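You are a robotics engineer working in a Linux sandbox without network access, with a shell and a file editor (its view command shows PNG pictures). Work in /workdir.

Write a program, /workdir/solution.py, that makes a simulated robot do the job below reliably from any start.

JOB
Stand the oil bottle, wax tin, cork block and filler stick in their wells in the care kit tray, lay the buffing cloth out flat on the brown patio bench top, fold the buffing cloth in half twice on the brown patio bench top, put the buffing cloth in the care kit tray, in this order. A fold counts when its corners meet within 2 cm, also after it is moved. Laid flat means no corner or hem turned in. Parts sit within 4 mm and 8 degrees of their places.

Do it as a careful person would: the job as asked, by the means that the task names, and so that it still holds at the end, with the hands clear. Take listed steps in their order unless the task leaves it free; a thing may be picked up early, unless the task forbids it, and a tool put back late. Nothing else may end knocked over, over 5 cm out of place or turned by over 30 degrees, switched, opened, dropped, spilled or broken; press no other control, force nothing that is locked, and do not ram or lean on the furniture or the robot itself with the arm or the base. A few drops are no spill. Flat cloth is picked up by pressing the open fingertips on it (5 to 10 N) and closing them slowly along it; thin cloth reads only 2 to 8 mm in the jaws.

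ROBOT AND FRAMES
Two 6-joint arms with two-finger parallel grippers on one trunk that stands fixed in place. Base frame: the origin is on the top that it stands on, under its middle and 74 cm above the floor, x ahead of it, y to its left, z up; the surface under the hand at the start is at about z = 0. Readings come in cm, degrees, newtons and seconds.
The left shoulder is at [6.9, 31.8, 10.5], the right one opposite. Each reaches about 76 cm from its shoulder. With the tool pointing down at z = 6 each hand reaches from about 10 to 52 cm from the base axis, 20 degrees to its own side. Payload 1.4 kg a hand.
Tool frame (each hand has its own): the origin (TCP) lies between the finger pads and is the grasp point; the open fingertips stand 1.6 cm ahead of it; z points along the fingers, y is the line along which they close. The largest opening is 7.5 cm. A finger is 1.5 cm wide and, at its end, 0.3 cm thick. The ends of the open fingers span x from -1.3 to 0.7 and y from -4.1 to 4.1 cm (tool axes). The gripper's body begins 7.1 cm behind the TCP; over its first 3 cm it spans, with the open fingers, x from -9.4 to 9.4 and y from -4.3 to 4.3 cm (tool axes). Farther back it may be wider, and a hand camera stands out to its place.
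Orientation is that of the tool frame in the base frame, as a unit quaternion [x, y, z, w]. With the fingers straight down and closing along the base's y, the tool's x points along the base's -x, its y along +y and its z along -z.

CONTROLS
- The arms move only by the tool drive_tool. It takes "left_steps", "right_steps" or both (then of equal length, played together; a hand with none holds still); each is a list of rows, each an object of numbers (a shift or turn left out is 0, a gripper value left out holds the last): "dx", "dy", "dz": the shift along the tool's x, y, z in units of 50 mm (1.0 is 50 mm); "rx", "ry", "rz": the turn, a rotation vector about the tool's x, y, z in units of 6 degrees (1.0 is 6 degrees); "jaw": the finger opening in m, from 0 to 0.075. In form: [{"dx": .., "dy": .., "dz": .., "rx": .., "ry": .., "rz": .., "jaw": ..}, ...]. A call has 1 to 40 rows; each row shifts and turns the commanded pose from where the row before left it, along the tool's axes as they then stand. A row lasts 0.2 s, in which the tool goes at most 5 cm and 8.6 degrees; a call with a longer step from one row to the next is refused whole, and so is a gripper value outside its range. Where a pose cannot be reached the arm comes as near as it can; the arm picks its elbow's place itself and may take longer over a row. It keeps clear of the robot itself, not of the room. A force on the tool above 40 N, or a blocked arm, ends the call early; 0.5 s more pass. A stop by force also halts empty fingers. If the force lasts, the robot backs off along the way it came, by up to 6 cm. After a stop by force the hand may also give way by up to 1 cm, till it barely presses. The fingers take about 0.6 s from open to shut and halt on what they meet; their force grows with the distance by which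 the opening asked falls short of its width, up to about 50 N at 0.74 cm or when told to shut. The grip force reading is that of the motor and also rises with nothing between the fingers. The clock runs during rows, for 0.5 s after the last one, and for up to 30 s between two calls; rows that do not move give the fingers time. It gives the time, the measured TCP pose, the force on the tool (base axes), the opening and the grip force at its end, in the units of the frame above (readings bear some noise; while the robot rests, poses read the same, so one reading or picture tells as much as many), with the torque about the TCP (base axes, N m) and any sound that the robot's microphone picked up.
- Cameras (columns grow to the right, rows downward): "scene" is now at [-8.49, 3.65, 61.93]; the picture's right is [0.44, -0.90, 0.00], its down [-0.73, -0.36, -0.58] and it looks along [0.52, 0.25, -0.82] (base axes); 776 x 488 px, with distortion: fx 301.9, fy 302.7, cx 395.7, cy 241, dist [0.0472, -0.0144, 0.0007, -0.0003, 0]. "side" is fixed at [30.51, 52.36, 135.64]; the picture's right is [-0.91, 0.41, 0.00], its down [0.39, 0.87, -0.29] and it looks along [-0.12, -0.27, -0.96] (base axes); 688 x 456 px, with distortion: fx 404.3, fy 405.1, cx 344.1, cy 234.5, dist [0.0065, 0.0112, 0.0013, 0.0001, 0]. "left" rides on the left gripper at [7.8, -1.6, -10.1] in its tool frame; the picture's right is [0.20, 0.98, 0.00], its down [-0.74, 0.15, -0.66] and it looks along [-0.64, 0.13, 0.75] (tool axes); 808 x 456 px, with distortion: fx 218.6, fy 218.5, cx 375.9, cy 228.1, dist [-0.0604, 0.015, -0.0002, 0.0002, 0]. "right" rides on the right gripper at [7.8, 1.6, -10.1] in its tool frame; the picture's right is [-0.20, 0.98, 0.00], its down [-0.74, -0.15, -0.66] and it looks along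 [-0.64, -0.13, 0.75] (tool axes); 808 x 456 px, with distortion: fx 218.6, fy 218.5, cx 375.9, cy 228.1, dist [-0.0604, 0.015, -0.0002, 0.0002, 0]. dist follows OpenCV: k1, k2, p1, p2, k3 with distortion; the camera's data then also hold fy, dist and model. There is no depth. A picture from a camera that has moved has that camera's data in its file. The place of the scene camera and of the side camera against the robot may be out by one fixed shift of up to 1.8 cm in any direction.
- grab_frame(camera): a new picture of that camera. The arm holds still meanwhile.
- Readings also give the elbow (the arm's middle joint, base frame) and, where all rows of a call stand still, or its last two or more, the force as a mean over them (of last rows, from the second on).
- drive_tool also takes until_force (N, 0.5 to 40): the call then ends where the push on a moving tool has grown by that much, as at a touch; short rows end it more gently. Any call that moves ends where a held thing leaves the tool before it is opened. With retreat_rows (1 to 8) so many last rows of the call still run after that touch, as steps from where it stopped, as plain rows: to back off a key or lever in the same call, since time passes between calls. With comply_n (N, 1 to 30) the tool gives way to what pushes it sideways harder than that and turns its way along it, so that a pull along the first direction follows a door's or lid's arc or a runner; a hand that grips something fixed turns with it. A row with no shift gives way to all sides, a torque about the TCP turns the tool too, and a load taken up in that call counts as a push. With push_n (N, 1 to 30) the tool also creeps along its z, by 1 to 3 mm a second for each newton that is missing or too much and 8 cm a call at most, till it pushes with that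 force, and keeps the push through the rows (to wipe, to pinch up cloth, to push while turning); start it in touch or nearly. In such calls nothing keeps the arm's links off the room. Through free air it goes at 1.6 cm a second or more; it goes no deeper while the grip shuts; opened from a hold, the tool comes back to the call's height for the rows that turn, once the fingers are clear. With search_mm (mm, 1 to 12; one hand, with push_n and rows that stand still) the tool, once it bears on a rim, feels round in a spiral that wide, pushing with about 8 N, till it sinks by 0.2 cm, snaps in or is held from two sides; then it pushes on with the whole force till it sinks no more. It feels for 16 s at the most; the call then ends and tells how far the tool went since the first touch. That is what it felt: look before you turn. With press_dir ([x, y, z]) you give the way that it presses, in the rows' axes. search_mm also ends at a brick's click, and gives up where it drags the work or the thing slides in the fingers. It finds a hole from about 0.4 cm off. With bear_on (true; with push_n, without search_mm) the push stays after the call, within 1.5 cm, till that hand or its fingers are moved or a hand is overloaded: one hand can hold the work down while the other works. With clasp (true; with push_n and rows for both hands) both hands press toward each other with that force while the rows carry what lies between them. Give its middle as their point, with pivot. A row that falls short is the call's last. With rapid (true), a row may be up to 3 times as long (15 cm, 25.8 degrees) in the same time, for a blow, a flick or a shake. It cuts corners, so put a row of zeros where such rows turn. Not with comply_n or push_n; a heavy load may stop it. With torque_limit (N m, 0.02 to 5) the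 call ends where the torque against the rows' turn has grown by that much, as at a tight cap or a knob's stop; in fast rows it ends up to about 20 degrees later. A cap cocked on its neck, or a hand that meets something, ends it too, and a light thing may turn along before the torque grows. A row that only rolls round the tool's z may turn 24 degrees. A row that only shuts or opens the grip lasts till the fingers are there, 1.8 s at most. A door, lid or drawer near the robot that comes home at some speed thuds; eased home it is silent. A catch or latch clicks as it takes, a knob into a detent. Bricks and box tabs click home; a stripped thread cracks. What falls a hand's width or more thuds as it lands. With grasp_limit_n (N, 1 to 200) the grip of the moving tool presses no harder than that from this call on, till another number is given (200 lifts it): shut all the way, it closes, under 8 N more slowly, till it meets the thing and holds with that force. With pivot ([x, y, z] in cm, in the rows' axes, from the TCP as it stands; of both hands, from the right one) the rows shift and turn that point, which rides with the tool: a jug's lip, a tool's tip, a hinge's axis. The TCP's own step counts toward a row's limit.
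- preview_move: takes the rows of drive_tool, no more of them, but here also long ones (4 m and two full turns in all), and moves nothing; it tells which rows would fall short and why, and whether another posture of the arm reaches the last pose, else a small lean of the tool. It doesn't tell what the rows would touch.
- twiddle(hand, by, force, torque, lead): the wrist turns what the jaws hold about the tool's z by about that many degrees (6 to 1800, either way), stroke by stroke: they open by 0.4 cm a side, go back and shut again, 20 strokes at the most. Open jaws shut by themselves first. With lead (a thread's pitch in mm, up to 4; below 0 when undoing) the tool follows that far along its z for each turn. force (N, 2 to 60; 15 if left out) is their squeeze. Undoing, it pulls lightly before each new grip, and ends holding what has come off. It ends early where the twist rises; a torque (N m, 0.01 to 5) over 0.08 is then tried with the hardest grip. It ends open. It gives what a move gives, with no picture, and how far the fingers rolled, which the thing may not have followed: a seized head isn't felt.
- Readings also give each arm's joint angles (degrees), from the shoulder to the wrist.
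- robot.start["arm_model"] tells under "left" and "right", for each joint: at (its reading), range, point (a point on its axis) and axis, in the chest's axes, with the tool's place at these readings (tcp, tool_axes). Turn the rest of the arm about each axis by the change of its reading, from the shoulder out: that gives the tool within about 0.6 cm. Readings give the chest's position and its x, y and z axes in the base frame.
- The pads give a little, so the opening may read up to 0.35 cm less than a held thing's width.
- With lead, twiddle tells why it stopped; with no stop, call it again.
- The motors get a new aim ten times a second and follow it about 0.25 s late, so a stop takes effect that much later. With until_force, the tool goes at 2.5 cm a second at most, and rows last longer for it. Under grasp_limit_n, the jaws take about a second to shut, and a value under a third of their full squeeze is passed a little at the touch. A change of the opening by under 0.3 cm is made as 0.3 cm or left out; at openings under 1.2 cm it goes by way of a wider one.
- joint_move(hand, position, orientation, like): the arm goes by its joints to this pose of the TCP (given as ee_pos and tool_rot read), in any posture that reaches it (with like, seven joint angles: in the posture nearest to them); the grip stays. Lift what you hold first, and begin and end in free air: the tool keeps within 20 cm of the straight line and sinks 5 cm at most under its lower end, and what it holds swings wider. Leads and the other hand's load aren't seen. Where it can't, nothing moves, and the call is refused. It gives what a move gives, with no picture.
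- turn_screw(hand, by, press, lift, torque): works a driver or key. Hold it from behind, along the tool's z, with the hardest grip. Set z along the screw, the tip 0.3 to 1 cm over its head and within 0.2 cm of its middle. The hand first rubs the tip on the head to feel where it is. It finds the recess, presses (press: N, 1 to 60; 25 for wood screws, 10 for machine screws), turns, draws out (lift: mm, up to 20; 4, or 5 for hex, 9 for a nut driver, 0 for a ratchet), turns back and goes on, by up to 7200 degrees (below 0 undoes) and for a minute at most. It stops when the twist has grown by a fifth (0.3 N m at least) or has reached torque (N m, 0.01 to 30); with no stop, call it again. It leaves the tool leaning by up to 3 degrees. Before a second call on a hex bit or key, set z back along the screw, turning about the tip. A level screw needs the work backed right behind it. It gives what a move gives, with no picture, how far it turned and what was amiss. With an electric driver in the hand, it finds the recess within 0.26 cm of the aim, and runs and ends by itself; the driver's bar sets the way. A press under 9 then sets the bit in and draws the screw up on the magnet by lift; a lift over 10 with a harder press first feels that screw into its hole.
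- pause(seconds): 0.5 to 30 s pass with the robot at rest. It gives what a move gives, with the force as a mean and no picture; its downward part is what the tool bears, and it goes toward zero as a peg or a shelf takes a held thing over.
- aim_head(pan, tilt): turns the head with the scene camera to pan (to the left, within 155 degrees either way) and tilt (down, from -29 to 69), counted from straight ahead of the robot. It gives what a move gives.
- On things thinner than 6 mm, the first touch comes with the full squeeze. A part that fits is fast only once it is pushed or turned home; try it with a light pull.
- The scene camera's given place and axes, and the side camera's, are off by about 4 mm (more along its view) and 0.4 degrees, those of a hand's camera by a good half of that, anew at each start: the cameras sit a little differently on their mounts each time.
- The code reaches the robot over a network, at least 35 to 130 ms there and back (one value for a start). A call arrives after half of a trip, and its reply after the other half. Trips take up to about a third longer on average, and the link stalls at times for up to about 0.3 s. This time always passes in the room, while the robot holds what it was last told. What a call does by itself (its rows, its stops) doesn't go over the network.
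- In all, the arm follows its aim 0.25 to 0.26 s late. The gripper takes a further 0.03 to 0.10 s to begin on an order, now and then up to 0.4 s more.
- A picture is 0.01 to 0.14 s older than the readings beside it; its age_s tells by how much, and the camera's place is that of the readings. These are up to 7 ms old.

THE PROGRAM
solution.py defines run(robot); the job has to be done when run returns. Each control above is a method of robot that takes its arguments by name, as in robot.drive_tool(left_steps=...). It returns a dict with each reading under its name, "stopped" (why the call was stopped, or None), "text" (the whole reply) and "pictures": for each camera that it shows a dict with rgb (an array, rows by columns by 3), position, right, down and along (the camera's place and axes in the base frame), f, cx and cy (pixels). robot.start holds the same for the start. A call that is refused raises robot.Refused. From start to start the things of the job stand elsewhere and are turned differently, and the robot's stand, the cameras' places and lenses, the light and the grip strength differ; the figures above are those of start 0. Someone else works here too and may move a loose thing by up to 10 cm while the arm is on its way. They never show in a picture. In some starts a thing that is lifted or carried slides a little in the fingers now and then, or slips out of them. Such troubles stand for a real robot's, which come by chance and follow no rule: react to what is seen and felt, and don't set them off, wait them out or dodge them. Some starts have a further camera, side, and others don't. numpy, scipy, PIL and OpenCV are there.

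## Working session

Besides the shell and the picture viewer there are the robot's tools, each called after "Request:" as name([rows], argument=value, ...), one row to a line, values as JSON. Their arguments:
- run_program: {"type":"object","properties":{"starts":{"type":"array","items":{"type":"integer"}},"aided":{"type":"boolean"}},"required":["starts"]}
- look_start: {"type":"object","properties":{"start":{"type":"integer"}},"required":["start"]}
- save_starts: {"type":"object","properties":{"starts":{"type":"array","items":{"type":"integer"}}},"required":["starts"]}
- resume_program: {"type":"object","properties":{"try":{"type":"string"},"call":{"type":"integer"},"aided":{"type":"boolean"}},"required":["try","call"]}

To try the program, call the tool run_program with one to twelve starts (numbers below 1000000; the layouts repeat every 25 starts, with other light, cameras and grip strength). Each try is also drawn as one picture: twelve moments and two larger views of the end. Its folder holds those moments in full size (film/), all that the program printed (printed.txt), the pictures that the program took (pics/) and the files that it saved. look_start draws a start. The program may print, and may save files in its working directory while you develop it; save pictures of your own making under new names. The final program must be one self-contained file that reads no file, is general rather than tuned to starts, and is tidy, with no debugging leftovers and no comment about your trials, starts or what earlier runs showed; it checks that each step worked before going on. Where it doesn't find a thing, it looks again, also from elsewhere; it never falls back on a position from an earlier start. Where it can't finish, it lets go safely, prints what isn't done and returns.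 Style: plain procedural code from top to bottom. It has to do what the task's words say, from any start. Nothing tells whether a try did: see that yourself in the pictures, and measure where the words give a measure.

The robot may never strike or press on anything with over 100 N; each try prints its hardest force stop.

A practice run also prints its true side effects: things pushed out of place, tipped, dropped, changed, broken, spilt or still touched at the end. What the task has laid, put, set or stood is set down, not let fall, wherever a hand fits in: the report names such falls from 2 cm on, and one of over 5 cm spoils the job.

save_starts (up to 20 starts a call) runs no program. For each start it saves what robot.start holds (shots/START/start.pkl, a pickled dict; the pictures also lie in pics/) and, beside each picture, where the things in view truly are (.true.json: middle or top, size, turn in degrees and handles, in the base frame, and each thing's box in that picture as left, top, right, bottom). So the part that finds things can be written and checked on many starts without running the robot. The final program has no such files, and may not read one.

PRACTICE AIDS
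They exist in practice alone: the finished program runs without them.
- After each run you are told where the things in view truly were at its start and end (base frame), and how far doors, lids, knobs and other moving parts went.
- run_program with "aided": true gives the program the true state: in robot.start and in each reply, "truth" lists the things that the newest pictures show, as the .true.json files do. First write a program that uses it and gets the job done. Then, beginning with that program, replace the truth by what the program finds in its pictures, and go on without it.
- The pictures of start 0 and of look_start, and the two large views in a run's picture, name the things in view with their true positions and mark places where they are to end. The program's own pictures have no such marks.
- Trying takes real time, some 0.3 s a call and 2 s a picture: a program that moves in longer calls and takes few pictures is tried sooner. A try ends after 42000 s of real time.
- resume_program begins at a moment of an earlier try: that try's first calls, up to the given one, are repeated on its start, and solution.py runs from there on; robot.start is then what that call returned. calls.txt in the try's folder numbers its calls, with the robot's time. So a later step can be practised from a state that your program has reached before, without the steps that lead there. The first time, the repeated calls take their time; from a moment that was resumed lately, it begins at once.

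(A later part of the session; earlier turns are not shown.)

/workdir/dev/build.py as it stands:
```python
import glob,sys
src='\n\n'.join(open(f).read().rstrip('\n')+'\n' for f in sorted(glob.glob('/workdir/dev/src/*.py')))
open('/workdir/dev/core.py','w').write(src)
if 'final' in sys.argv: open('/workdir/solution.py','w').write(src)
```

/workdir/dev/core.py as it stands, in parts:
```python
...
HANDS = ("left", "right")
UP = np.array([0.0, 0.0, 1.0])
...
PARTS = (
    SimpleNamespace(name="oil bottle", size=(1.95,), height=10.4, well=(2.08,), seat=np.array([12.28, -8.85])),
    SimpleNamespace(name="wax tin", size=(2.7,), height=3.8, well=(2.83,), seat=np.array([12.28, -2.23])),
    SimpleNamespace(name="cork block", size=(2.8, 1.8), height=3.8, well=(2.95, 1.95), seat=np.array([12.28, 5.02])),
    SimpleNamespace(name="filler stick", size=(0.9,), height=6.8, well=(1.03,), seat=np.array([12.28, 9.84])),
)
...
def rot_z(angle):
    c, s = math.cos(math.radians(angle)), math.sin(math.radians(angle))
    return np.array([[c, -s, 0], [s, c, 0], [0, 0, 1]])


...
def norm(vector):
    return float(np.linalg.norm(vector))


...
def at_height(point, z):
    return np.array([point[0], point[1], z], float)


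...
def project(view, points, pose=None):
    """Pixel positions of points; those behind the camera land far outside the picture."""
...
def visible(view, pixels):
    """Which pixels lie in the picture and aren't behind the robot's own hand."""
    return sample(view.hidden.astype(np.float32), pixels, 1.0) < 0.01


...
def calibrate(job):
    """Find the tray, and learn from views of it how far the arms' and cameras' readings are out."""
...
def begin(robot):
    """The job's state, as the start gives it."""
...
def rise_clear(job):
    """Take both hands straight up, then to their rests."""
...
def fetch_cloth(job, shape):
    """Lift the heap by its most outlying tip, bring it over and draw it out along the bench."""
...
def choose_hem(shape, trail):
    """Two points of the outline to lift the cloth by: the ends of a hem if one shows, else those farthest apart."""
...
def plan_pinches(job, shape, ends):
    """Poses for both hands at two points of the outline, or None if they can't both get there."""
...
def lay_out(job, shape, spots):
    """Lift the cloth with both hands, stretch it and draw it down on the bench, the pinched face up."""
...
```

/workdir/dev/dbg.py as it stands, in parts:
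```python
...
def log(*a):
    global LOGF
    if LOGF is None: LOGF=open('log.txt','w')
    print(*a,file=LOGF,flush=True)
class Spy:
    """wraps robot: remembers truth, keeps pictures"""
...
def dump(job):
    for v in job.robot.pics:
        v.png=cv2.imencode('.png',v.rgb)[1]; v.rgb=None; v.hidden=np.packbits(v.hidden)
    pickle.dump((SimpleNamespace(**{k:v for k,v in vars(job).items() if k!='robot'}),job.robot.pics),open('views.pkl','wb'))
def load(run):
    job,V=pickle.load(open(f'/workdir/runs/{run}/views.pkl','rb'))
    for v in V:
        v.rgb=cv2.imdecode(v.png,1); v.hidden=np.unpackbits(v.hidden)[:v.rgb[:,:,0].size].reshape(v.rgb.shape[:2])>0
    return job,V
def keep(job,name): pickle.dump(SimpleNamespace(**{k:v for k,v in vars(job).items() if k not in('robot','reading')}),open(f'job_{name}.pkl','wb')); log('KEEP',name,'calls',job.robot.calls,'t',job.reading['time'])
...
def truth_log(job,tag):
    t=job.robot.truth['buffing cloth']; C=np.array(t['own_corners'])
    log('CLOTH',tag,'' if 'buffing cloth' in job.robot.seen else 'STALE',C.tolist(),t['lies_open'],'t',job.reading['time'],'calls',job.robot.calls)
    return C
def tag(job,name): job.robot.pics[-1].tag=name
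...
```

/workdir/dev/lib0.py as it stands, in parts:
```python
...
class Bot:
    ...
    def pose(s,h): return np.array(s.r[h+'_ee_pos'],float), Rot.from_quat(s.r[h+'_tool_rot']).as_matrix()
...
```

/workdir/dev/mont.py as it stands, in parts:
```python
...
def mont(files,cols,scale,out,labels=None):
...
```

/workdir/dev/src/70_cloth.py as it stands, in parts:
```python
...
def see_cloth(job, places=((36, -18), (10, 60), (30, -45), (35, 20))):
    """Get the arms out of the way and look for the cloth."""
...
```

```bash
cd /workdir; cat dev/src/70_cloth.py dev/src/72_pinch.py dev/src/74_flatten.py; cat dev/dbg.py; cat dev/show.py
```

```text
# --------------------------------------------------------------------------- seeing the cloth


def yellowness(view):
    """Near 1 on the cloth, near 0 on wood and on white."""
    r, g, b = cv2.split(smooth(view, 0.7))
    return np.clip(((g - b) / (g + b + 12) - 0.2) / 0.24, 0, 1) * np.clip((g / (r + 3) - 0.56) / 0.08, 0, 1)


def cloth_shape(job, view, z=0.3, cell=0.2):
    """The largest yellow patch outside the tray, mapped on the level z, or None. Its outline runs anticlockwise."""
    ground = grid_points((-25, 75), (-75, 100), cell, z)
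    mask = sample(yellowness(view) * ~view.hidden, project(view, ground)) > 0.5
    mask &= ~inside(np.add(TRAY_HALF, 0.5), (0, 0), place_points(invert(job.tray), ground))
    mask = cv2.morphologyEx(mask.astype(np.uint8), cv2.MORPH_OPEN, np.ones((3, 3)))
    mask = cv2.morphologyEx(mask, cv2.MORPH_CLOSE, np.ones((5, 5)))
    contour = max(cv2.findContours(mask, cv2.RETR_EXTERNAL, cv2.CHAIN_APPROX_NONE)[0], key=cv2.contourArea, default=None)
    if contour is None or cv2.contourArea(contour) * cell ** 2 < 40:
        return None
    mask = cv2.drawContours(np.zeros_like(mask), [contour], 0, 1, -1)
    edge = ground[contour[:, 0, 1], contour[:, 0, 0], :2]
    return SimpleNamespace(outline=edge, area=mask.sum() * cell ** 2, points=ground[mask > 0][:, :2], cell=cell,
                           origin=ground[0, 0, :2], depth=cv2.distanceTransform(mask, cv2.DIST_L2, 5) * cell)


def depth_in(shape, points):
    """How far points lie inside the shape's outline."""
    return sample(shape.depth, ((points - shape.origin) / shape.cell)[..., ::-1])


def see_cloth(job, places=((36, -18), (10, 60), (30, -45), (35, 20))):
    """Get the arms out of the way and look for the cloth."""
    park(job)
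    for place in places:
        shape = cloth_shape(job, look_towards(job, place))
        if shape:
            return shape
    raise Trouble("the cloth isn't in sight")


def sharp_corners(outline, most=125):
    """Indices of the points where an outline turns a corner of at most so many degrees."""
    ahead, behind = np.roll(outline, -18, 0) - outline, np.roll(outline, 18, 0) - outline
    angles = np.degrees(np.arctan2(ahead[:, 0] * behind[:, 1] - ahead[:, 1] * behind[:, 0], (ahead * behind).sum(1))) % 360
    least = np.min([np.roll(angles, shift) for shift in range(-15, 16)], axis=0)
    return np.flatnonzero((angles == least) & (angles < most))


def straight_run(outline, first, way, tolerance=1.3):
    """The far end of the straight stretch of outline that begins at a point and runs one way round."""
    points = outline[(first + way * np.arange(len(outline) // 2)) % len(outline)] - outline[first]
    lengths = np.linalg.norm(points, axis=1) + 1e-9
    off = np.abs(points[:, None, 0] * points[:, 1] - points[:, None, 1] * points[:, 0]) / lengths[:, None]
    straight = np.tril(off).max(1) < tolerance
    return outline[first] + points[np.argmax(lengths * straight)]
# --------------------------------------------------------------------------- pinching the cloth


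def pinch_pose(job, hand, point, jaw_heading):
    """The most upright clear pose with level fingertips on a point of the bench and the jaws along a heading, or None."""
    yaw = bearing(hand, point) + wrap(jaw_heading + 90 - bearing(hand, point), 180)
    near_base = norm(point[:2] - ARM_BASE[hand][:2]) < 22
    for pitch in (-15, -8, 0) * near_base + tuple(range(5, 41, 4)):
        for turn in (0, 180):
            axes = attitude(yaw + turn, -pitch if turn else pitch)
            poses = [tip_pose(at_height(point, z), axes) for z in (0, 4)]
            if all(joints_for(job, hand, pose, 5) is not None for pose in poses) and clearance(job, hand, poses, 5) > 1:
                return poses[0]
    return None


def pinch_near(job, hand, shape, target, jaw_heading, margin):
    """The cost and pose of the best pinch near a point of the outline, with both fingertips well on the cloth."""
    points = shape.points[np.linalg.norm(shape.points - target, axis=1) < 9]
    options = []
    for turn in (0, 20, -20, 45, -45, 70, -70, 90):
        across = direction(jaw_heading + turn) * PINCH_OPENING / 2
        fits = np.min([depth_in(shape, points + side * across) for side in (-1, 0, 1)], axis=0) > margin
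        if fits.any():
            point = min(points[fits], key=lambda point: norm(point - target))
            pose = pinch_pose(job, hand, point, jaw_heading + turn)
            if pose:
                options.append((norm(point - target) + abs(turn) / 30 + 8 * (1 + pose[1][2, 2]), pose))
    return min(options, key=lambda option: option[0], default=(math.inf, None))


def hover(job, spots, opening):
    travel(job, {hand: (pose[0] + 4 * UP, pose[1]) for hand, pose in spots.items()}, dict.fromkeys(spots, opening))


def press(job, spots, force, heights=(3, 2, 1.2, 0.6, 0.2)):
    """Bring the fingertips down on the bench at these poses and bear down."""
    follow(job, {hand: [must_reach(job, hand, (pose[0] + UP * z, pose[1])) for z in (*heights, 0.1, 0.1, 0.1)]
                 for hand, pose in spots.items()}, forces=[0] * len(heights) + [force / 2, force, force])


def pinch(job, spots, force=7.0):
    """Press the open fingertips on the cloth at these poses and close them along it."""
    press(job, spots, force)
    for _ in range(4):
        try:
            return set_jaws(job, {hand: [*np.linspace(width(job, hand), 1.3, 5)[1:], 0]
                                  if width(job, hand) > 1.7 else [0] * 5 for hand in spots})
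        except Trouble:
            press(job, spots, force, ())


def holds_cloth(job, hand):
    return width(job, hand) > 0.1


def let_go(job, hands, opening=PINCH_OPENING, rise=6.0):
    """Open the fingers and lift them off the cloth."""
    set_jaws(job, {hand: [opening] for hand in hands})
    carry(job, {hand: [tip_of(tool(job, hand)) + rise * UP] for hand in hands}, step=2)


def take(job, spots, inward):
    """Pinch the cloth at these poses; a hand that comes up empty tries again a little further in."""
    hover(job, spots, PINCH_OPENING)
    for attempt in range(1, 4):
        pinch(job, spots)
        spots = {hand: (pose[0] + at_height(0.6 * inward[hand], 0), pose[1]) for hand, pose in spots.items()
                 if not holds_cloth(job, hand)}
        if not spots:
            return
        glide(job, {hand: [(pose[0] + 4 * UP, pose[1])] for hand, pose in spots.items()})
        set_jaws(job, {hand: [PINCH_OPENING + 0.5 * attempt] for hand in spots})
    raise Trouble("the fingers don't get hold of the cloth")
# --------------------------------------------------------------------------- laying the cloth out


def left_lane(job):
    """The y along which the left hand works beside the tray."""
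    return min(place_points(job.tray, box_corners((-16.5, 16.5), (-12.8, 12.8), (0,)))[:, 1].min() - 6, -3.0)


def round_base(hand, radius, angle, z):
    return at_height(ARM_BASE[hand][:2] + radius * direction(angle), z)


def fetch_cloth(job, shape):
    """Lift the heap by its most outlying tip, bring it over and draw it out along the bench."""
    middle, hand = shape.points.mean(0), "left"
    tips = sorted(shape.outline[sharp_corners(shape.outline, 150)], key=lambda tip: -norm(tip - middle))
    for tip in tips:
        _, pose = pinch_near(job, hand, shape, tip, heading(tip - middle) + 90, 1.6)
        if pose:
            break
    else:
        raise Trouble("the cloth is out of reach")
    take(job, {hand: pose}, {hand: unit(middle - tip)})
    start, lane = bearing(hand, tip), left_lane(job)
    end = np.array([22.0, lane - 17])
    carry(job, {hand: [at_height(tip_of(pose), 20), round_base(hand, 27, start, 55)]}, {hand: attitude(start, 20)}, 3.5)
    arc = [easy_pose(job, hand, round_base(hand, 27, angle, 56), pitch=60) for angle in np.linspace(start, -55, 4)[1:]]
    follow(job, joint_paths(job, {hand: arc}))
    carry(job, {hand: [at_height(end, 49)]}, {hand: attitude(bearing(hand, end), 20)})
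    carry(job, {hand: [(30, lane - 15, 38), (42, lane - 8, 22), (52, lane, 4)]}, {hand: attitude(-40, 20)})
    let_go(job, [hand])
    return unit(end - (52, lane))


def choose_hem(shape, trail):
    """Two points of the outline to lift the cloth by: the ends of a hem if one shows, else those farthest apart."""
    edge, hems = shape.outline, []
    corners = sharp_corners(edge)
    for first in corners:
        lag = (edge[corners] @ trail).max() - edge[first] @ trail
        for way in (1, -1):
            end = straight_run(edge, first, way)
            length = norm(end - edge[first])
            if shape.area > 0.38 * CLOTH_SIDE ** 2 and 17 < length < CLOTH_SIDE + 3.5:
                hems.append((length - 1.5 * lag + 0.25 * (end - edge[first]) @ trail, edge[first], end))
    spans = np.linalg.norm(edge[:, None] - edge, axis=-1)
    ends = edge[list(np.unravel_index(spans.argmax(), spans.shape))]
    return [hem[1:] for hem in sorted(hems, key=lambda hem: -hem[0]) if hem[0] > 8] + [tuple(ends)]


def plan_pinches(job, shape, ends):
    """Poses for both hands at two points of the outline, or None if they can't both get there."""
    plans = []
    for order in (ends, ends[::-1]):
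        best = {hand: pinch_near(job, hand, shape, end, heading(ends[1] - ends[0]), 1.5) for hand, end in zip(HANDS, order)}
        spots = {hand: pose for hand, (_, pose) in best.items()}
        turn = abs(wrap(heading(order[0] - order[1]) - 90))
        if all(spots.values()) and turn < 115 and arm_gap(job, {hand: must_reach(job, hand, spots[hand]) for hand in HANDS}) > 2:
            plans.append((best["left"][0] + best["right"][0] + turn / 20, spots))
    return min(plans, key=lambda plan: plan[0], default=(0, None))[1]


def hands_apart(job):
    return norm(tip_of(tool(job, "left")) - tip_of(tool(job, "right")))


def stretch(job):
    """Draw the right hand away till the taut cloth holds it back; gives the distance between the hands."""
    tip, apart = tip_of(tool(job, "right")), hands_apart(job)
    for extra in np.arange(1.5, 1.4 * CLOTH_SIDE - apart, 1.5):
        carry(job, {"right": [tip - (0, extra, 0)]})
        if apart + extra - hands_apart(job) > 1.3:
            break
    return hands_apart(job)


def lay_out(job, shape, spots):
    """Lift the cloth with both hands, stretch it and draw it down on the bench, the pinched face up."""
    tips = {hand: tip_of(pose)[:2] for hand, pose in spots.items()}
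    middle, across = shape.points.mean(0), tips["left"] - tips["right"]
    take(job, spots, {hand: unit(middle - tips[hand]) for hand in HANDS})
    outward = (middle - tips["right"]) @ (-across[1], across[0]) > 0 or shape.area < 0.75 * CLOTH_SIDE ** 2
    turn, lane, apart = rot_z(wrap(90 - heading(across))), left_lane(job), hands_apart(job) - 1
    axes = {hand: turn @ spots[hand][1] for hand in HANDS}
    x = 25.0 if outward else 53.0
    lanes = {"left": lane, "right": lane - apart}
    carry(job, {hand: [at_height(tips[hand], 8), at_height((tips[hand] + (38, lanes[hand])) / 2, 22),
                       (38, lanes[hand], 33), (x, lanes[hand], 36)] for hand in HANDS}, axes)
    lanes["right"] = lane - stretch(job) + 0.3
    way = ((25, 32), (33, 26), (44, 16), (52, 7), (55, 2.5)) if outward else ((52, 33), (42, 28), (32, 18), (23, 7), (19, 2.5))
    carry(job, {hand: [(x, lanes[hand], z) for x, z in way] for hand in HANDS}, axes, 2)
    let_go(job, HANDS)
    return np.array([-1.0 if outward else 1.0, 0.0])
"""dev helpers: truth, logging"""
import os,pickle,time,core
from core import *
np.set_printoptions(precision=2,suppress=True,linewidth=200)
def start_no(): return int(os.getcwd().split('start')[-1])
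LOGF=None
def log(*a):
    global LOGF
    if LOGF is None: LOGF=open('log.txt','w')
    print(*a,file=LOGF,flush=True)
class Spy:
    """wraps robot: remembers truth, keeps pictures"""
    def __init__(s,robot): s.r=robot; s.start=robot.start; s.Refused=robot.Refused; s.truth={t['name']:t for t in robot.start.get('truth') or []}; s.n=0; s.pics=[]; s.calls=0; s.t0=time.time()
    def __getattr__(s,name):
        f=getattr(s.r,name)
        def g(**kw):
            r=f(**kw); s.calls+=1
            if name=='grab_frame':
                s.n+=1; s.truth.update({t['name']:t for t in r.get('truth') or []}); s.seen=[t['name'] for t in r.get('truth') or []]
            elif r.get('stopped'): log('STOPPED',name,r['stopped'])
            return r
        return g
_look=core.look
def look(job,camera,tag=''):
    v=_look(job,camera); v.cam=camera; v.tag=tag; v.truth=dict(job.robot.truth); v.reading={k:x for k,x in job.reading.items() if k not in('pictures','text','truth','arm_model')}; v.arms={h:job.q[h].copy() for h in HANDS}
    job.robot.pics.append(v); return v
core.look=look
def dump(job):
    for v in job.robot.pics:
        v.png=cv2.imencode('.png',v.rgb)[1]; v.rgb=None; v.hidden=np.packbits(v.hidden)
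    pickle.dump((SimpleNamespace(**{k:v for k,v in vars(job).items() if k!='robot'}),job.robot.pics),open('views.pkl','wb'))
def load(run):
    job,V=pickle.load(open(f'/workdir/runs/{run}/views.pkl','rb'))
    for v in V:
        v.rgb=cv2.imdecode(v.png,1); v.hidden=np.unpackbits(v.hidden)[:v.rgb[:,:,0].size].reshape(v.rgb.shape[:2])>0
    return job,V
def keep(job,name): pickle.dump(SimpleNamespace(**{k:v for k,v in vars(job).items() if k not in('robot','reading')}),open(f'job_{name}.pkl','wb')); log('KEEP',name,'calls',job.robot.calls,'t',job.reading['time'])
def restore(robot,run,name):
    job=pickle.load(open(f'/workdir/runs/{run}/job_{name}.pkl','rb')); job.robot=robot; note(job,robot.start); return job
def miss(job,hand,pose):
    p,R=tool(job,hand); return p-pose[0],rotvec(R@pose[1].T)
def cloth(job,tag,cam='scene'):
    look(job,cam,tag); return truth_log(job,tag)
def truth_log(job,tag):
    t=job.robot.truth['buffing cloth']; C=np.array(t['own_corners'])
    log('CLOTH',tag,'' if 'buffing cloth' in job.robot.seen else 'STALE',C.tolist(),t['lies_open'],'t',job.reading['time'],'calls',job.robot.calls)
    return C
def tag(job,name): job.robot.pics[-1].tag=name
def spread(C): return round(max(norm(a[:2]-b[:2]) for a in C for b in C),1)
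def wrap_fn(name,after=None,before=None):
    f=getattr(core,name)
    def g(*a,**k):
        if before: before(*a,**k)
        r=f(*a,**k)
        if after: after(r,*a,**k)
        return r
    setattr(core,name,g); globals()[name]=g
def _pinched(r,job,spots,*a,**k):
    for h,p in spots.items(): log('  pinch',h,tip_of(p)[:2].round(1),'yaw',round(heading(p[1][:,1])-90),'tilt',round(math.degrees(math.acos(-p[1][2,2]))),'off',(tip_of(tool(job,h))-tip_of(p)).round(1),'w',width(job,h))
wrap_fn('pinch',_pinched)
def true_parts(job,seated=True):
    for part in PARTS:
        job.places[part.name]=compose(job.tray,(at_height(part.seat,.6),np.eye(3)))
"""show.py run[,run] [tagfilter] : top views of the logged scene/side pictures"""
import sys; sys.path.insert(0,'/workdir/dev')
from dbg import *
from mont import mont
import glob
def top(v,xs=(5,65),ys=(-58,12),cell=.22,z=0.2):
    G=grid_points(xs,ys,cell,z)[::-1,::-1]; im=sample(v.rgb.astype(np.float32),project(v,G)).astype(np.uint8)[:,:,::-1].copy()
    t=v.truth.get('buffing cloth')
    if t:
        for k,p in enumerate(t['own_corners']):
            p=on_plane(v,project(v,np.array(p,float)),z); c=(int((G[0,0,1]-p[1])/cell),int((G[0,0,0]-p[0])/cell)); cv2.circle(im,c,2,(0,0,255),-1); cv2.putText(im,str(k),(c[0]+3,c[1]),0,.4,(255,0,0),1)
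    return im
if __name__=='__main__':
    ims=[];lab=[]; tags=sys.argv[2].split(',') if len(sys.argv)>2 else None
    for d in sorted(sum([glob.glob(f'/workdir/runs/{r}*') for r in sys.argv[1].split(',')],[])):
        run=d.split('/')[-1]; job,V=load(run)
        for v in V:
            if v.tag and (not tags or any(v.tag.startswith(t) for t in tags)):
                if v.cam=='side': v.pose=v.given[0]+job.scene_error[:3],v.given[1]
                ims.append(top(v) if v.cam not in HANDS else cv2.resize(v.rgb[20:340,170:580,::-1],(319,273))); lab.append(run[9:]+' '+v.tag)
    mont(ims,int(sys.argv[3]) if len(sys.argv)>3 else min(5,len(ims)),float(sys.argv[4]) if len(sys.argv)>4 else 1,'/workdir/dev/m1.png',lab)
```

```bash
cd /workdir; cat solution.py; python3 - <<'E'
import sys; sys.path.insert(0,'dev')
from dbg import *
job,V=load('026_start46')
import pprint
pprint.pprint(V[-1].truth['buffing cloth'])
pprint.pprint(V[-1].truth['wax tin'])
print(V[-1].truth.keys())
E
cat dev/mont.py; cat dev/t20.py; ls runs/026_start46 runs
```

```text
import sys; sys.path.insert(0,'/workdir/dev')
from dbg import *
def run(robot):
    job=restore(Spy(robot),'021_start46','half')
    try:
        h='right'; D=attitude(0,5)
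        grab(job,{h:tip_pose((24.0,-17.6,0),D)},6,8); cloth(job,'')
        tips(job,{h:[(24,-17.6,4)]},1.5,D); cloth(job,'up','scene'); look(job,h,'held')
        tips(job,{h:[(24,-17.6,1)]},1.5,D)
        release(job,[h],6,7); cloth(job,'ridge','scene'); look(job,h,'left')
        grab(job,{h:tip_pose((30.5,-17.6,0),D)},6,6); cloth(job,'')
        tips(job,{h:[(30.5,-17.6,6)]},2,D); look(job,h,'held'); cloth(job,'')
        tips(job,{h:[(32,-17.6,14),(34,-12,21)]},2,D); cloth(job,'up','scene'); keep(job,'up')
        look(job,h,'held')
        tips(job,{h:[(34,-13,17.5),(34,-26,13.5),(34,-36,7),(34,-42,2.5)]},2,D); cloth(job,'')
        look(job,h,'held')
        release(job,[h])
        park(job); cloth(job,'flat'); cloth(job,'flat','scene'); keep(job,'quarter')
    except Trouble as e: log('TROUBLE',e)
    finally: dump(job)
{'centre': [35.0, -37.9, 1.0],
 'corners': [[43.6, -46.4, 0.6],
             [43.3, -29.4, 0.8],
             [26.4, -28.9, 1.1],
             [27.2, -46.0, 1.3]],
 'lies_open': 0.26,
 'name': 'buffing cloth',
 'own_corners': [[43.3, -29.4, 0.8],
                 [40.8, -30.5, 0.1],
                 [41.5, -28.0, 0.1],
                 [42.1, -30.0, 0.1]],
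 'top_z': 3.4}
{'centre': [58.3, 8.0, 1.9],
 'foot_top_z': [0.0, 3.8],
 'name': 'wax tin',
 'size': [5.4, 5.4, 3.8],
 'tilt': 0,
 'yaw': -71.0}
dict_keys(['worktop oil bottle', 'wax tin', 'cork block', 'filler stick', 'buffing cloth', 'brown patio bench top', 'care kit tray', 'care kit carton'])
import sys, cv2, numpy as np
def mont(files,cols,scale,out,labels=None):
    ims=[cv2.imread(f) if isinstance(f,str) else f for f in files]
    ims=[cv2.resize(i,None,fx=scale,fy=scale,interpolation=cv2.INTER_AREA if scale<1 else cv2.INTER_CUBIC) for i in ims]
    h=max(i.shape[0] for i in ims); w=max(i.shape[1] for i in ims)
    rows=(len(ims)+cols-1)//cols
    o=np.zeros((rows*h,cols*w,3),np.uint8)
    for k,i in enumerate(ims):
        r,c=divmod(k,cols); o[r*h:r*h+i.shape[0],c*w:c*w+i.shape[1]]=i
        lab=labels[k] if labels else (files[k].split('/')[-1] if isinstance(files[k],str) else str(k))
        cv2.putText(o,str(lab),(c*w+3,r*h+14),0,0.45,(0,0,0),3);cv2.putText(o,str(lab),(c*w+3,r*h+14),0,0.45,(0,255,255),1)
    cv2.imwrite(out,o)
if __name__=='__main__':
    mont(sys.argv[4:],int(sys.argv[2]),float(sys.argv[3]),sys.argv[1])
import sys; sys.path.insert(0,'/workdir/dev')
from dbg import *
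for run in ('015_start16','015_start19','015_start21','015_start46','016_start46','020_start46'):
    job,V=load(run); job.places={}; true_parts(job)
    v=[v for v in V if v.cam=='scene'][-1]
    sh=cloth_shape(job,v); o=sh.outline
    print(run,v.tag,sh.area/35**2,np.sum(o[:,0]*np.roll(o[:,1],-1)-o[:,1]*np.roll(o[:,0],-1))/2,o[sharp_corners(o)].tolist())
    t=time.time()
    for ends in choose_hem(sh,np.array([1.,0]))[:3]:
        S=plan_pinches(job,sh,ends); print('  ',ends,S and [(tip_of(p).round(1),rotvec(p[1]@DOWN).round()) for p in S.values()])
    print(time.time()-t)
runs:
002_start1
004_start1
005_start1
006_start21
007_start21
008_start21
009_start1
009_start13
009_start21
010_start12
010_start13
010_start20
010_start3
010_start8
011_start12
011_start20
011_start3
012_start12
012_start21
012_start3
013_start16
013_start19
013_start21
014_start19
015_start16
015_start19
015_start21
015_start46
016_start46
017_start46
018_start46
019_start46
020_start46
021_start46
022_start46
023_start46
024_start46
025_start46
026_start46

runs/026_start46:
calls.txt
film
film.png
job_quarter.pkl
job_up.pkl
log.txt
pics
printed.txt
solution.py
views.pkl
```

```bash
cd /workdir; python3 - <<'E'
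import re
p='dev/src/70_cloth.py'; s=open(p).read()
s=s.replace("""    least = np.min([np.roll(angles, shift) for shift in range(-15, 16)], axis=0)
""","""    angles += np.arange(len(angles)) * 1e-6
    least = np.min([np.roll(angles, shift) for shift in range(-15, 16)], axis=0)
""")
open(p,'w').write(s)
p='dev/dbg.py'; s=open(p).read()
s+='''
def parts_from_truth(job):
    for part in PARTS:
        for n,t in job.robot.truth.items():
            if n.endswith(part.name): job.places[part.name]=(at_height(t['centre'],t['foot_top_z'][0]),rot_z(t['yaw']))
def guarded(f):
    def run(robot):
        import traceback
        box=[]
        try: f(Spy(robot),box)
        except Exception as e: log('FAILED',traceback.format_exc()[-900:])
        finally:
            if box: dump(box[0])
    return run
'''
open(p,'w').write(s)
E
python3 dev/build.py
cat > solution.py <<'E'
import sys; sys.path.insert(0,'/workdir/dev')
from dbg import *
@guarded
def run(robot,box):
    job=begin(robot); box.append(job)
    rise_clear(job); calibrate(job); parts_from_truth(job); keep(job,'cal')
    shape=see_cloth(job,((10,60),)); truth_log(job,'heap')
    trail=fetch_cloth(job,shape); job.trail=trail
    for k in range(3):
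        shape=see_cloth(job); tag(job,f'lay{k}'); truth_log(job,f'lay{k} area {shape.area/35**2:.2f}'); keep(job,f'lay{k}')
        for ends in choose_hem(shape,job.trail):
            spots=plan_pinches(job,shape,ends); log('ends',ends,bool(spots))
            if spots: break
        job.trail=lay_out(job,shape,spots)
    shape=see_cloth(job); tag(job,f'lay3'); truth_log(job,f'lay3 area {shape.area/35**2:.2f}'); keep(job,f'lay3')
E
```

```text
(no output)
```

Request:
run_program(starts=[2,16,19,24], aided=true)

```text
start 2: the program ran to its end; ended at 149 s after 62 calls; force stops 0; side effects: none; picture: runs/027_start2/film.png
truly, at the start (base frame, cm): worktop oil bottle middle [55.1, 28.2, 5.2], turned -165.0 degrees; wax tin middle [38.1, -0.2, 1.9], turned 90.0 degrees; cork block middle [55.9, 15.9, 1.9], turned -34.0 degrees; filler stick middle [47.9, 39.7, 3.4], turned 169.0 degrees; buffing cloth middle [3.6, 62.9, 2.3], its own corners [[15.2, 65.5, 0.2], [3.1, 68.2, 0.1], [-8.2, 65.7, -0.8], [-0.4, 55.2, 0.1]], 18% lying open; brown patio bench top top [27.0, -15.0, 0.0], turned -90.0 degrees; care kit tray top [28.6, 17.0, 0.6], turned -90.0 degrees
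truly, at the end (base frame, cm): worktop oil bottle middle [55.1, 28.2, 5.2], turned -165.0 degrees; wax tin middle [38.1, -0.2, 1.9], turned 90.0 degrees; cork block middle [55.9, 15.9, 1.9], turned -34.0 degrees; filler stick middle [47.9, 39.7, 3.4], turned 169.0 degrees; buffing cloth middle [41.8, -12.1, 1.5], its own corners [[40.3, -25.6, 3.1], [36.4, -13.7, 0.1], [45.1, 0.8, 0.1], [36.3, -3.0, 0.1]], 28% lying open; brown patio bench top top [27.0, -15.0, 0.0], turned -90.0 degrees; care kit tray top [28.6, 17.0, 0.6], turned -90.0 degrees; care kit carton middle [4.5, -61.0, 5.5], turned 96.0 degrees; care kit tray middle [32.5, 17.0, 1.8], turned 90.0 degrees

start 16: the program ran to its end; ended at 103 s after 51 calls; force stops 0; side effects: none; picture: runs/027_start16/film.png
truly, at the start (base frame, cm): worktop oil bottle middle [56.7, 10.5, 5.2], turned -87.0 degrees; wax tin middle [54.4, -0.2, 1.9], turned -94.0 degrees; cork block middle [39.0, 37.7, 1.9], turned 78.0 degrees; filler stick middle [52.5, 29.7, 3.4], turned -128.0 degrees; buffing cloth middle [7.5, 63.5, 2.1], its own corners [[19.2, 67.2, 0.1], [7.0, 69.5, 0.1], [-3.2, 69.6, 0.3], [3.3, 54.6, 0.2]], 23% lying open; brown patio bench top top [27.0, -15.0, 0.0], turned -90.0 degrees; care kit tray top [28.6, 17.0, 0.6], turned -90.0 degrees; care kit tray middle [32.5, 17.0, 1.8], turned 90.0 degrees
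truly, at the end (base frame, cm): worktop oil bottle middle [56.7, 10.5, 5.2], turned -87.0 degrees; wax tin middle [54.4, -0.2, 1.9], turned -94.0 degrees; cork block middle [39.0, 37.7, 1.9], turned 78.0 degrees; filler stick middle [52.5, 29.7, 3.4], turned -128.0 degrees; buffing cloth middle [48.4, -9.3, 2.0], its own corners [[49.2, 3.0, 0.1], [45.4, -21.4, 3.1], [41.4, -21.3, 0.1], [40.6, -6.8, 2.3]], 23% lying open; brown patio bench top top [27.0, -15.0, 0.0], turned -90.0 degrees; care kit tray top [28.6, 17.0, 0.6], turned -90.0 degrees; care kit carton middle [4.5, -61.0, 5.5], turned 96.0 degrees; care kit tray middle [32.5, 17.0, 1.8], turned 90.0 degrees

start 19: the program ran to its end; ended at 149 s after 73 calls; force stops 0; side effects: none; picture: runs/027_start19/film.png
truly, at the start (base frame, cm): worktop oil bottle middle [45.1, 33.7, 5.2], turned -167.0 degrees; wax tin middle [54.1, -2.0, 1.9], turned 5.0 degrees; cork block middle [53.9, 11.1, 1.9], turned -116.0 degrees; filler stick middle [56.9, 19.7, 3.4], turned -114.0 degrees; buffing cloth middle [7.1, 63.3, 2.0], its own corners [[18.7, 68.1, 0.2], [5.1, 68.9, 0.1], [-4.9, 68.3, 0.1], [2.0, 54.2, 0.1]], 22% lying open; brown patio bench top top [27.0, -15.0, 0.0], turned -90.0 degrees; care kit tray top [28.6, 17.0, 0.6], turned -90.0 degrees; care kit tray middle [32.5, 17.0, 1.8], turned 90.0 degrees
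truly, at the end (base frame, cm): worktop oil bottle middle [45.1, 33.7, 5.2], turned -167.0 degrees; wax tin middle [53.9, -1.7, 1.9], turned 5.0 degrees; cork block middle [53.9, 11.1, 1.9], turned -116.0 degrees; filler stick middle [56.9, 19.7, 3.4], turned -114.0 degrees; buffing cloth middle [52.5, -24.4, 1.0], its own corners [[57.9, -1.1, 0.8], [38.5, -22.0, 0.1], [53.0, -42.7, 1.2], [39.6, -24.2, 0.1]], 36% lying open; brown patio bench top top [27.0, -15.0, 0.0], turned -90.0 degrees; care kit tray top [28.6, 17.0, 0.6], turned -90.0 degrees; care kit carton middle [4.5, -61.0, 5.5], turned 96.0 degrees; care kit tray middle [32.5, 17.0, 1.8], turned 90.0 degrees

start 24: the program ran to its end; ended at 104 s after 51 calls; force stops 0; side effects: none; picture: runs/027_start24/film.png
truly, at the start (base frame, cm): worktop oil bottle middle [54.7, 29.2, 5.2], turned -97.0 degrees; wax tin middle [45.8, -1.0, 1.9], turned -179.0 degrees; cork block middle [54.8, 21.9, 1.9], turned -2.0 degrees; filler stick middle [47.0, 41.5, 3.4], turned 55.0 degrees; buffing cloth middle [11.0, 64.0, 1.9], its own corners [[24.6, 66.7, 0.4], [12.7, 69.8, 0.1], [1.0, 72.3, 0.1], [6.3, 52.1, 0.1]], 24% lying open; brown patio bench top top [27.0, -15.0, 0.0], turned -90.0 degrees; care kit tray top [28.6, 17.0, 0.6], turned -90.0 degrees
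truly, at the end (base frame, cm): worktop oil bottle middle [54.7, 29.2, 5.2], turned -97.0 degrees; wax tin middle [45.8, -1.0, 1.9], turned -179.0 degrees; cork block middle [54.8, 21.9, 1.9], turned -2.0 degrees; filler stick middle [47.0, 41.5, 3.4], turned 55.0 degrees; buffing cloth middle [43.9, -8.6, 1.9], its own corners [[54.3, -8.2, 0.1], [42.6, -13.6, 0.1], [28.4, -16.5, 0.3], [37.9, -15.2, 0.8]], 21% lying open; brown patio bench top top [27.0, -15.0, 0.0], turned -90.0 degrees; care kit tray top [28.6, 17.0, 0.6], turned -90.0 degrees; care kit carton middle [4.5, -61.0, 5.5], turned 96.0 degrees; care kit tray middle [32.5, 17.0, 1.8], turned 90.0 degrees
```

```bash
cd /workdir; for r in runs/027_*; do echo == $r; cat $r/log.txt; done; python3 dev/show.py 027 lay 4
```

```text
== runs/027_start16
KEEP cal calls 36 t 56.0
CLOTH heap  [[19.2, 67.2, 0.1], [7.0, 69.5, 0.1], [-3.2, 69.6, 0.3], [3.3, 54.6, 0.2]] 0.23 t 58.9 calls 39
  pinch left [13.  70.4] yaw -198 tilt 5 off [ 0.2 -0.3  0.6] w 0.38
CLOTH lay0 area 0.27  [[49.2, 3.0, 0.1], [45.4, -21.4, 3.1], [41.4, -21.3, 0.1], [40.6, -6.8, 2.3]] 0.23 t 102.9 calls 51
KEEP lay0 calls 51 t 102.9
ends (array([ 39.6, -20. ]), array([59.8,  2. ])) False
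FAILED Traceback (most recent call last):
  File "/workdir/dev/dbg.py", line 73, in run
    try: f(Spy(robot),box)
         ~^^^^^^^^^^^^^^^^
  File "solution.py", line 14, in run
    job.trail=lay_out(job,shape,spots)
              ~~~~~~~^^^^^^^^^^^^^^^^^
  File "/workdir/dev/core.py", line 1080, in lay_out
    tips = {hand: tip_of(pose)[:2] for hand, pose in spots.items()}
                                                     ^^^^^^^^^^^
AttributeError: 'NoneType' object has no attribute 'items'

== runs/027_start19
KEEP cal calls 36 t 56.5
CLOTH heap  [[18.7, 68.1, 0.2], [5.1, 68.9, 0.1], [-4.9, 68.3, 0.1], [2.0, 54.2, 0.1]] 0.22 t 59.4 calls 39
  pinch left [15.2 70.8] yaw 9 tilt 5 off [ 0.2 -0.2  0.2] w 0.38
CLOTH lay0 area 0.20  [[51.8, -6.1, 4.5], [38.1, -14.4, 0.1], [28.3, -18.2, 0.1], [31.0, -17.0, 3.1]] 0.24 t 100.8 calls 51
KEEP lay0 calls 51 t 100.8
ends (array([ 28.2, -21. ]), array([54.8, -3.2])) True
  pinch left [48.4 -3.4] yaw -11 tilt 25 off [ 0.1 -0.1  0.3] w 0.21
  pinch right [ 31.8 -18.6] yaw -56 tilt 5 off [-0.7 -0.5 -0.4] w 0.49
CLOTH lay1 area 0.37  [[57.9, -1.1, 0.8], [38.5, -22.0, 0.1], [53.0, -42.7, 1.2], [39.6, -24.2, 0.1]] 0.36 t 149.0 calls 73
KEEP lay1 calls 73 t 149.0
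ends (array([ 53.8, -45.8]), array([59.2,  0.4])) False
FAILED Traceback (most recent call last):
  File "/workdir/dev/dbg.py", line 73, in run
    try: f(Spy(robot),box)
         ~^^^^^^^^^^^^^^^^
  File "solution.py", line 14, in run
    job.trail=lay_out(job,shape,spots)
              ~~~~~~~^^^^^^^^^^^^^^^^^
  File "/workdir/dev/core.py", line 1080, in lay_out
    tips = {hand: tip_of(pose)[:2] for hand, pose in spots.items()}
                                                     ^^^^^^^^^^^
AttributeError: 'NoneType' object has no attribute 'items'

== runs/027_start2
KEEP cal calls 36 t 58.5
CLOTH heap  [[15.2, 65.5, 0.2], [3.1, 68.2, 0.1], [-8.2, 65.7, -0.8], [-0.4, 55.2, 0.1]] 0.18 t 61.4 calls 39
  pinch left [-5. 63.] yaw -189 tilt 5 off [0.1 0.4 0.4] w 0.51
CLOTH lay0 area 0.24  [[24.4, -10.1, 0.3], [35.3, -8.0, 0.1], [50.0, -0.8, 0.1], [48.0, -5.0, 0.8]] 0.26 t 106.9 calls 51
KEEP lay0 calls 51 t 106.9
ends (array([ 25.4, -10.6]), array([54.6, -1.4])) True
  pinch left [51.4 -2.8] yaw -53 tilt 25 off [-0.5  0.1  0.3] w 0.66
  pinch right [ 29.2 -10. ] yaw -253 tilt 5 off [-0.1 -0.  -0. ] w 0.41
CLOTH lay1 area 0.28  [[40.3, -25.6, 3.1], [36.4, -13.7, 0.1], [45.1, 0.8, 0.1], [36.3, -3.0, 0.1]] 0.28 t 148.6 calls 62
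KEEP lay1 calls 62 t 148.6
ends (array([ 46.2, -30.4]), array([41.2,  2.4])) False
FAILED Traceback (most recent call last):
  File "/workdir/dev/dbg.py", line 73, in run
    try: f(Spy(robot),box)
         ~^^^^^^^^^^^^^^^^
  File "solution.py", line 14, in run
    job.trail=lay_out(job,shape,spots)
              ~~~~~~~^^^^^^^^^^^^^^^^^
  File "/workdir/dev/core.py", line 1080, in lay_out
    tips = {hand: tip_of(pose)[:2] for hand, pose in spots.items()}
                                                     ^^^^^^^^^^^
AttributeError: 'NoneType' object has no attribute 'items'

== runs/027_start24
KEEP cal calls 36 t 58.7
CLOTH heap  [[24.6, 66.7, 0.4], [12.7, 69.8, 0.1], [1.0, 72.3, 0.1], [6.3, 52.1, 0.1]] 0.24 t 61.7 calls 39
  pinch left [13. 67.] yaw 63 tilt 5 off [ 1.  -0.2  0.6] w 0.3
CLOTH lay0 area 0.22  [[54.3, -8.2, 0.1], [42.6, -13.6, 0.1], [28.4, -16.5, 0.3], [37.9, -15.2, 0.8]] 0.21 t 104.0 calls 51
KEEP lay0 calls 51 t 104.0
ends (array([ 28.4, -16.2]), array([60. , -3.4])) False
FAILED Traceback (most recent call last):
  File "/workdir/dev/dbg.py", line 73, in run
    try: f(Spy(robot),box)
         ~^^^^^^^^^^^^^^^^
  File "solution.py", line 14, in run
    job.trail=lay_out(job,shape,spots)
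              ~~~~~~~^^^^^^^^^^^^^^^^^
  File "/workdir/dev/core.py", line 1080, in lay_out
    tips = {hand: tip_of(pose)[:2] for hand, pose in spots.items()}
                                                     ^^^^^^^^^^^
AttributeError: 'NoneType' object has no attribute 'items'
```

View /workdir/dev/m1.png

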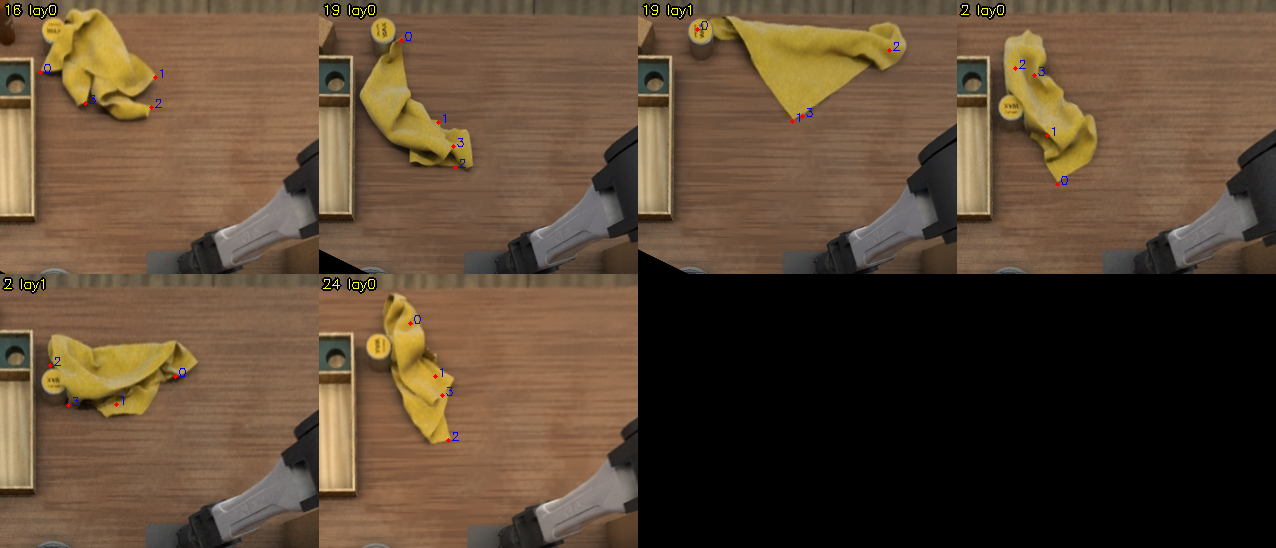

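View /workdir/runs/027_start19/film.png

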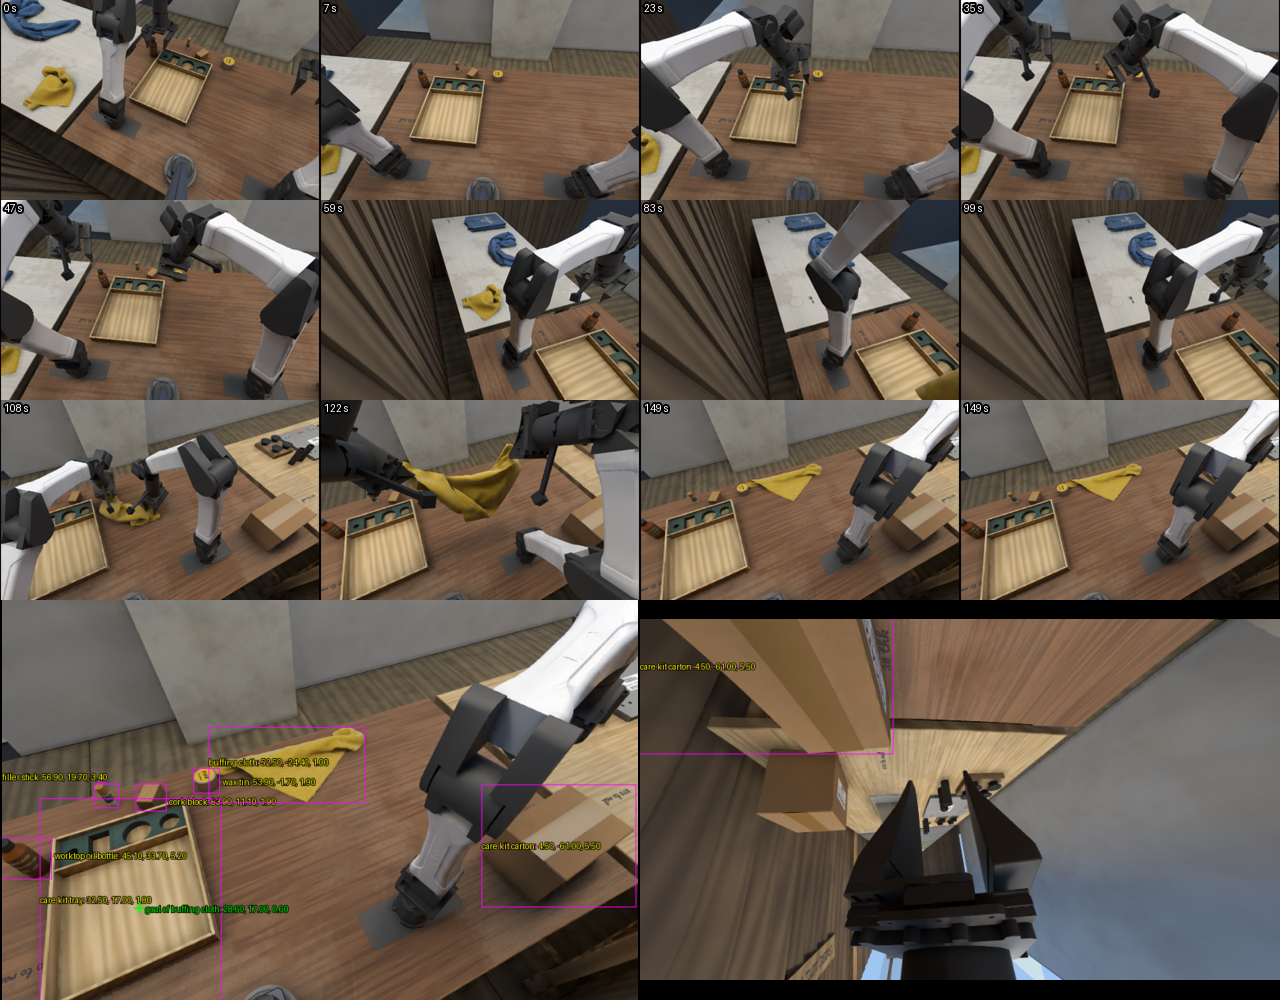

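```bash
cd /workdir
cat > dev/t21.py <<'E'
import sys; sys.path.insert(0,'/workdir/dev')
from dbg import *
from mont import mont
ims=[];lab=[]
for run in ('027_start2','027_start16','027_start19','027_start24'):
    job,V=load(run); v=V[0]
    for part in PARTS:
        p=job.places[part.name][0]+UP*part.height/2; u=project(v,p).astype(int)
        ims.append(cv2.resize(v.rgb[u[1]-32:u[1]+32,u[0]-32:u[0]+32,::-1],None,fx=2.5,fy=2.5,interpolation=cv2.INTER_CUBIC)); lab.append('')
    for part in PARTS:
        p=job.places[part.name][0]+UP*part.height/2
        best=min([w for w in V[1:11] if w.cam in HANDS and visible(w,project(w,p)[None]).all()],key=lambda w:norm(w.pose[0]-p))
        u=project(best,p).astype(int); im=cv2.getRectSubPix(best.rgb[:,:,::-1].copy(),(100,100),(float(u[0]),float(u[1])))
        ims.append(cv2.resize(im,(160,160),interpolation=cv2.INTER_CUBIC)); lab.append('')
mont(ims,8,1,'/workdir/dev/m1.png',lab)
E
python3 dev/t21.py
```

```text
(no output)
```

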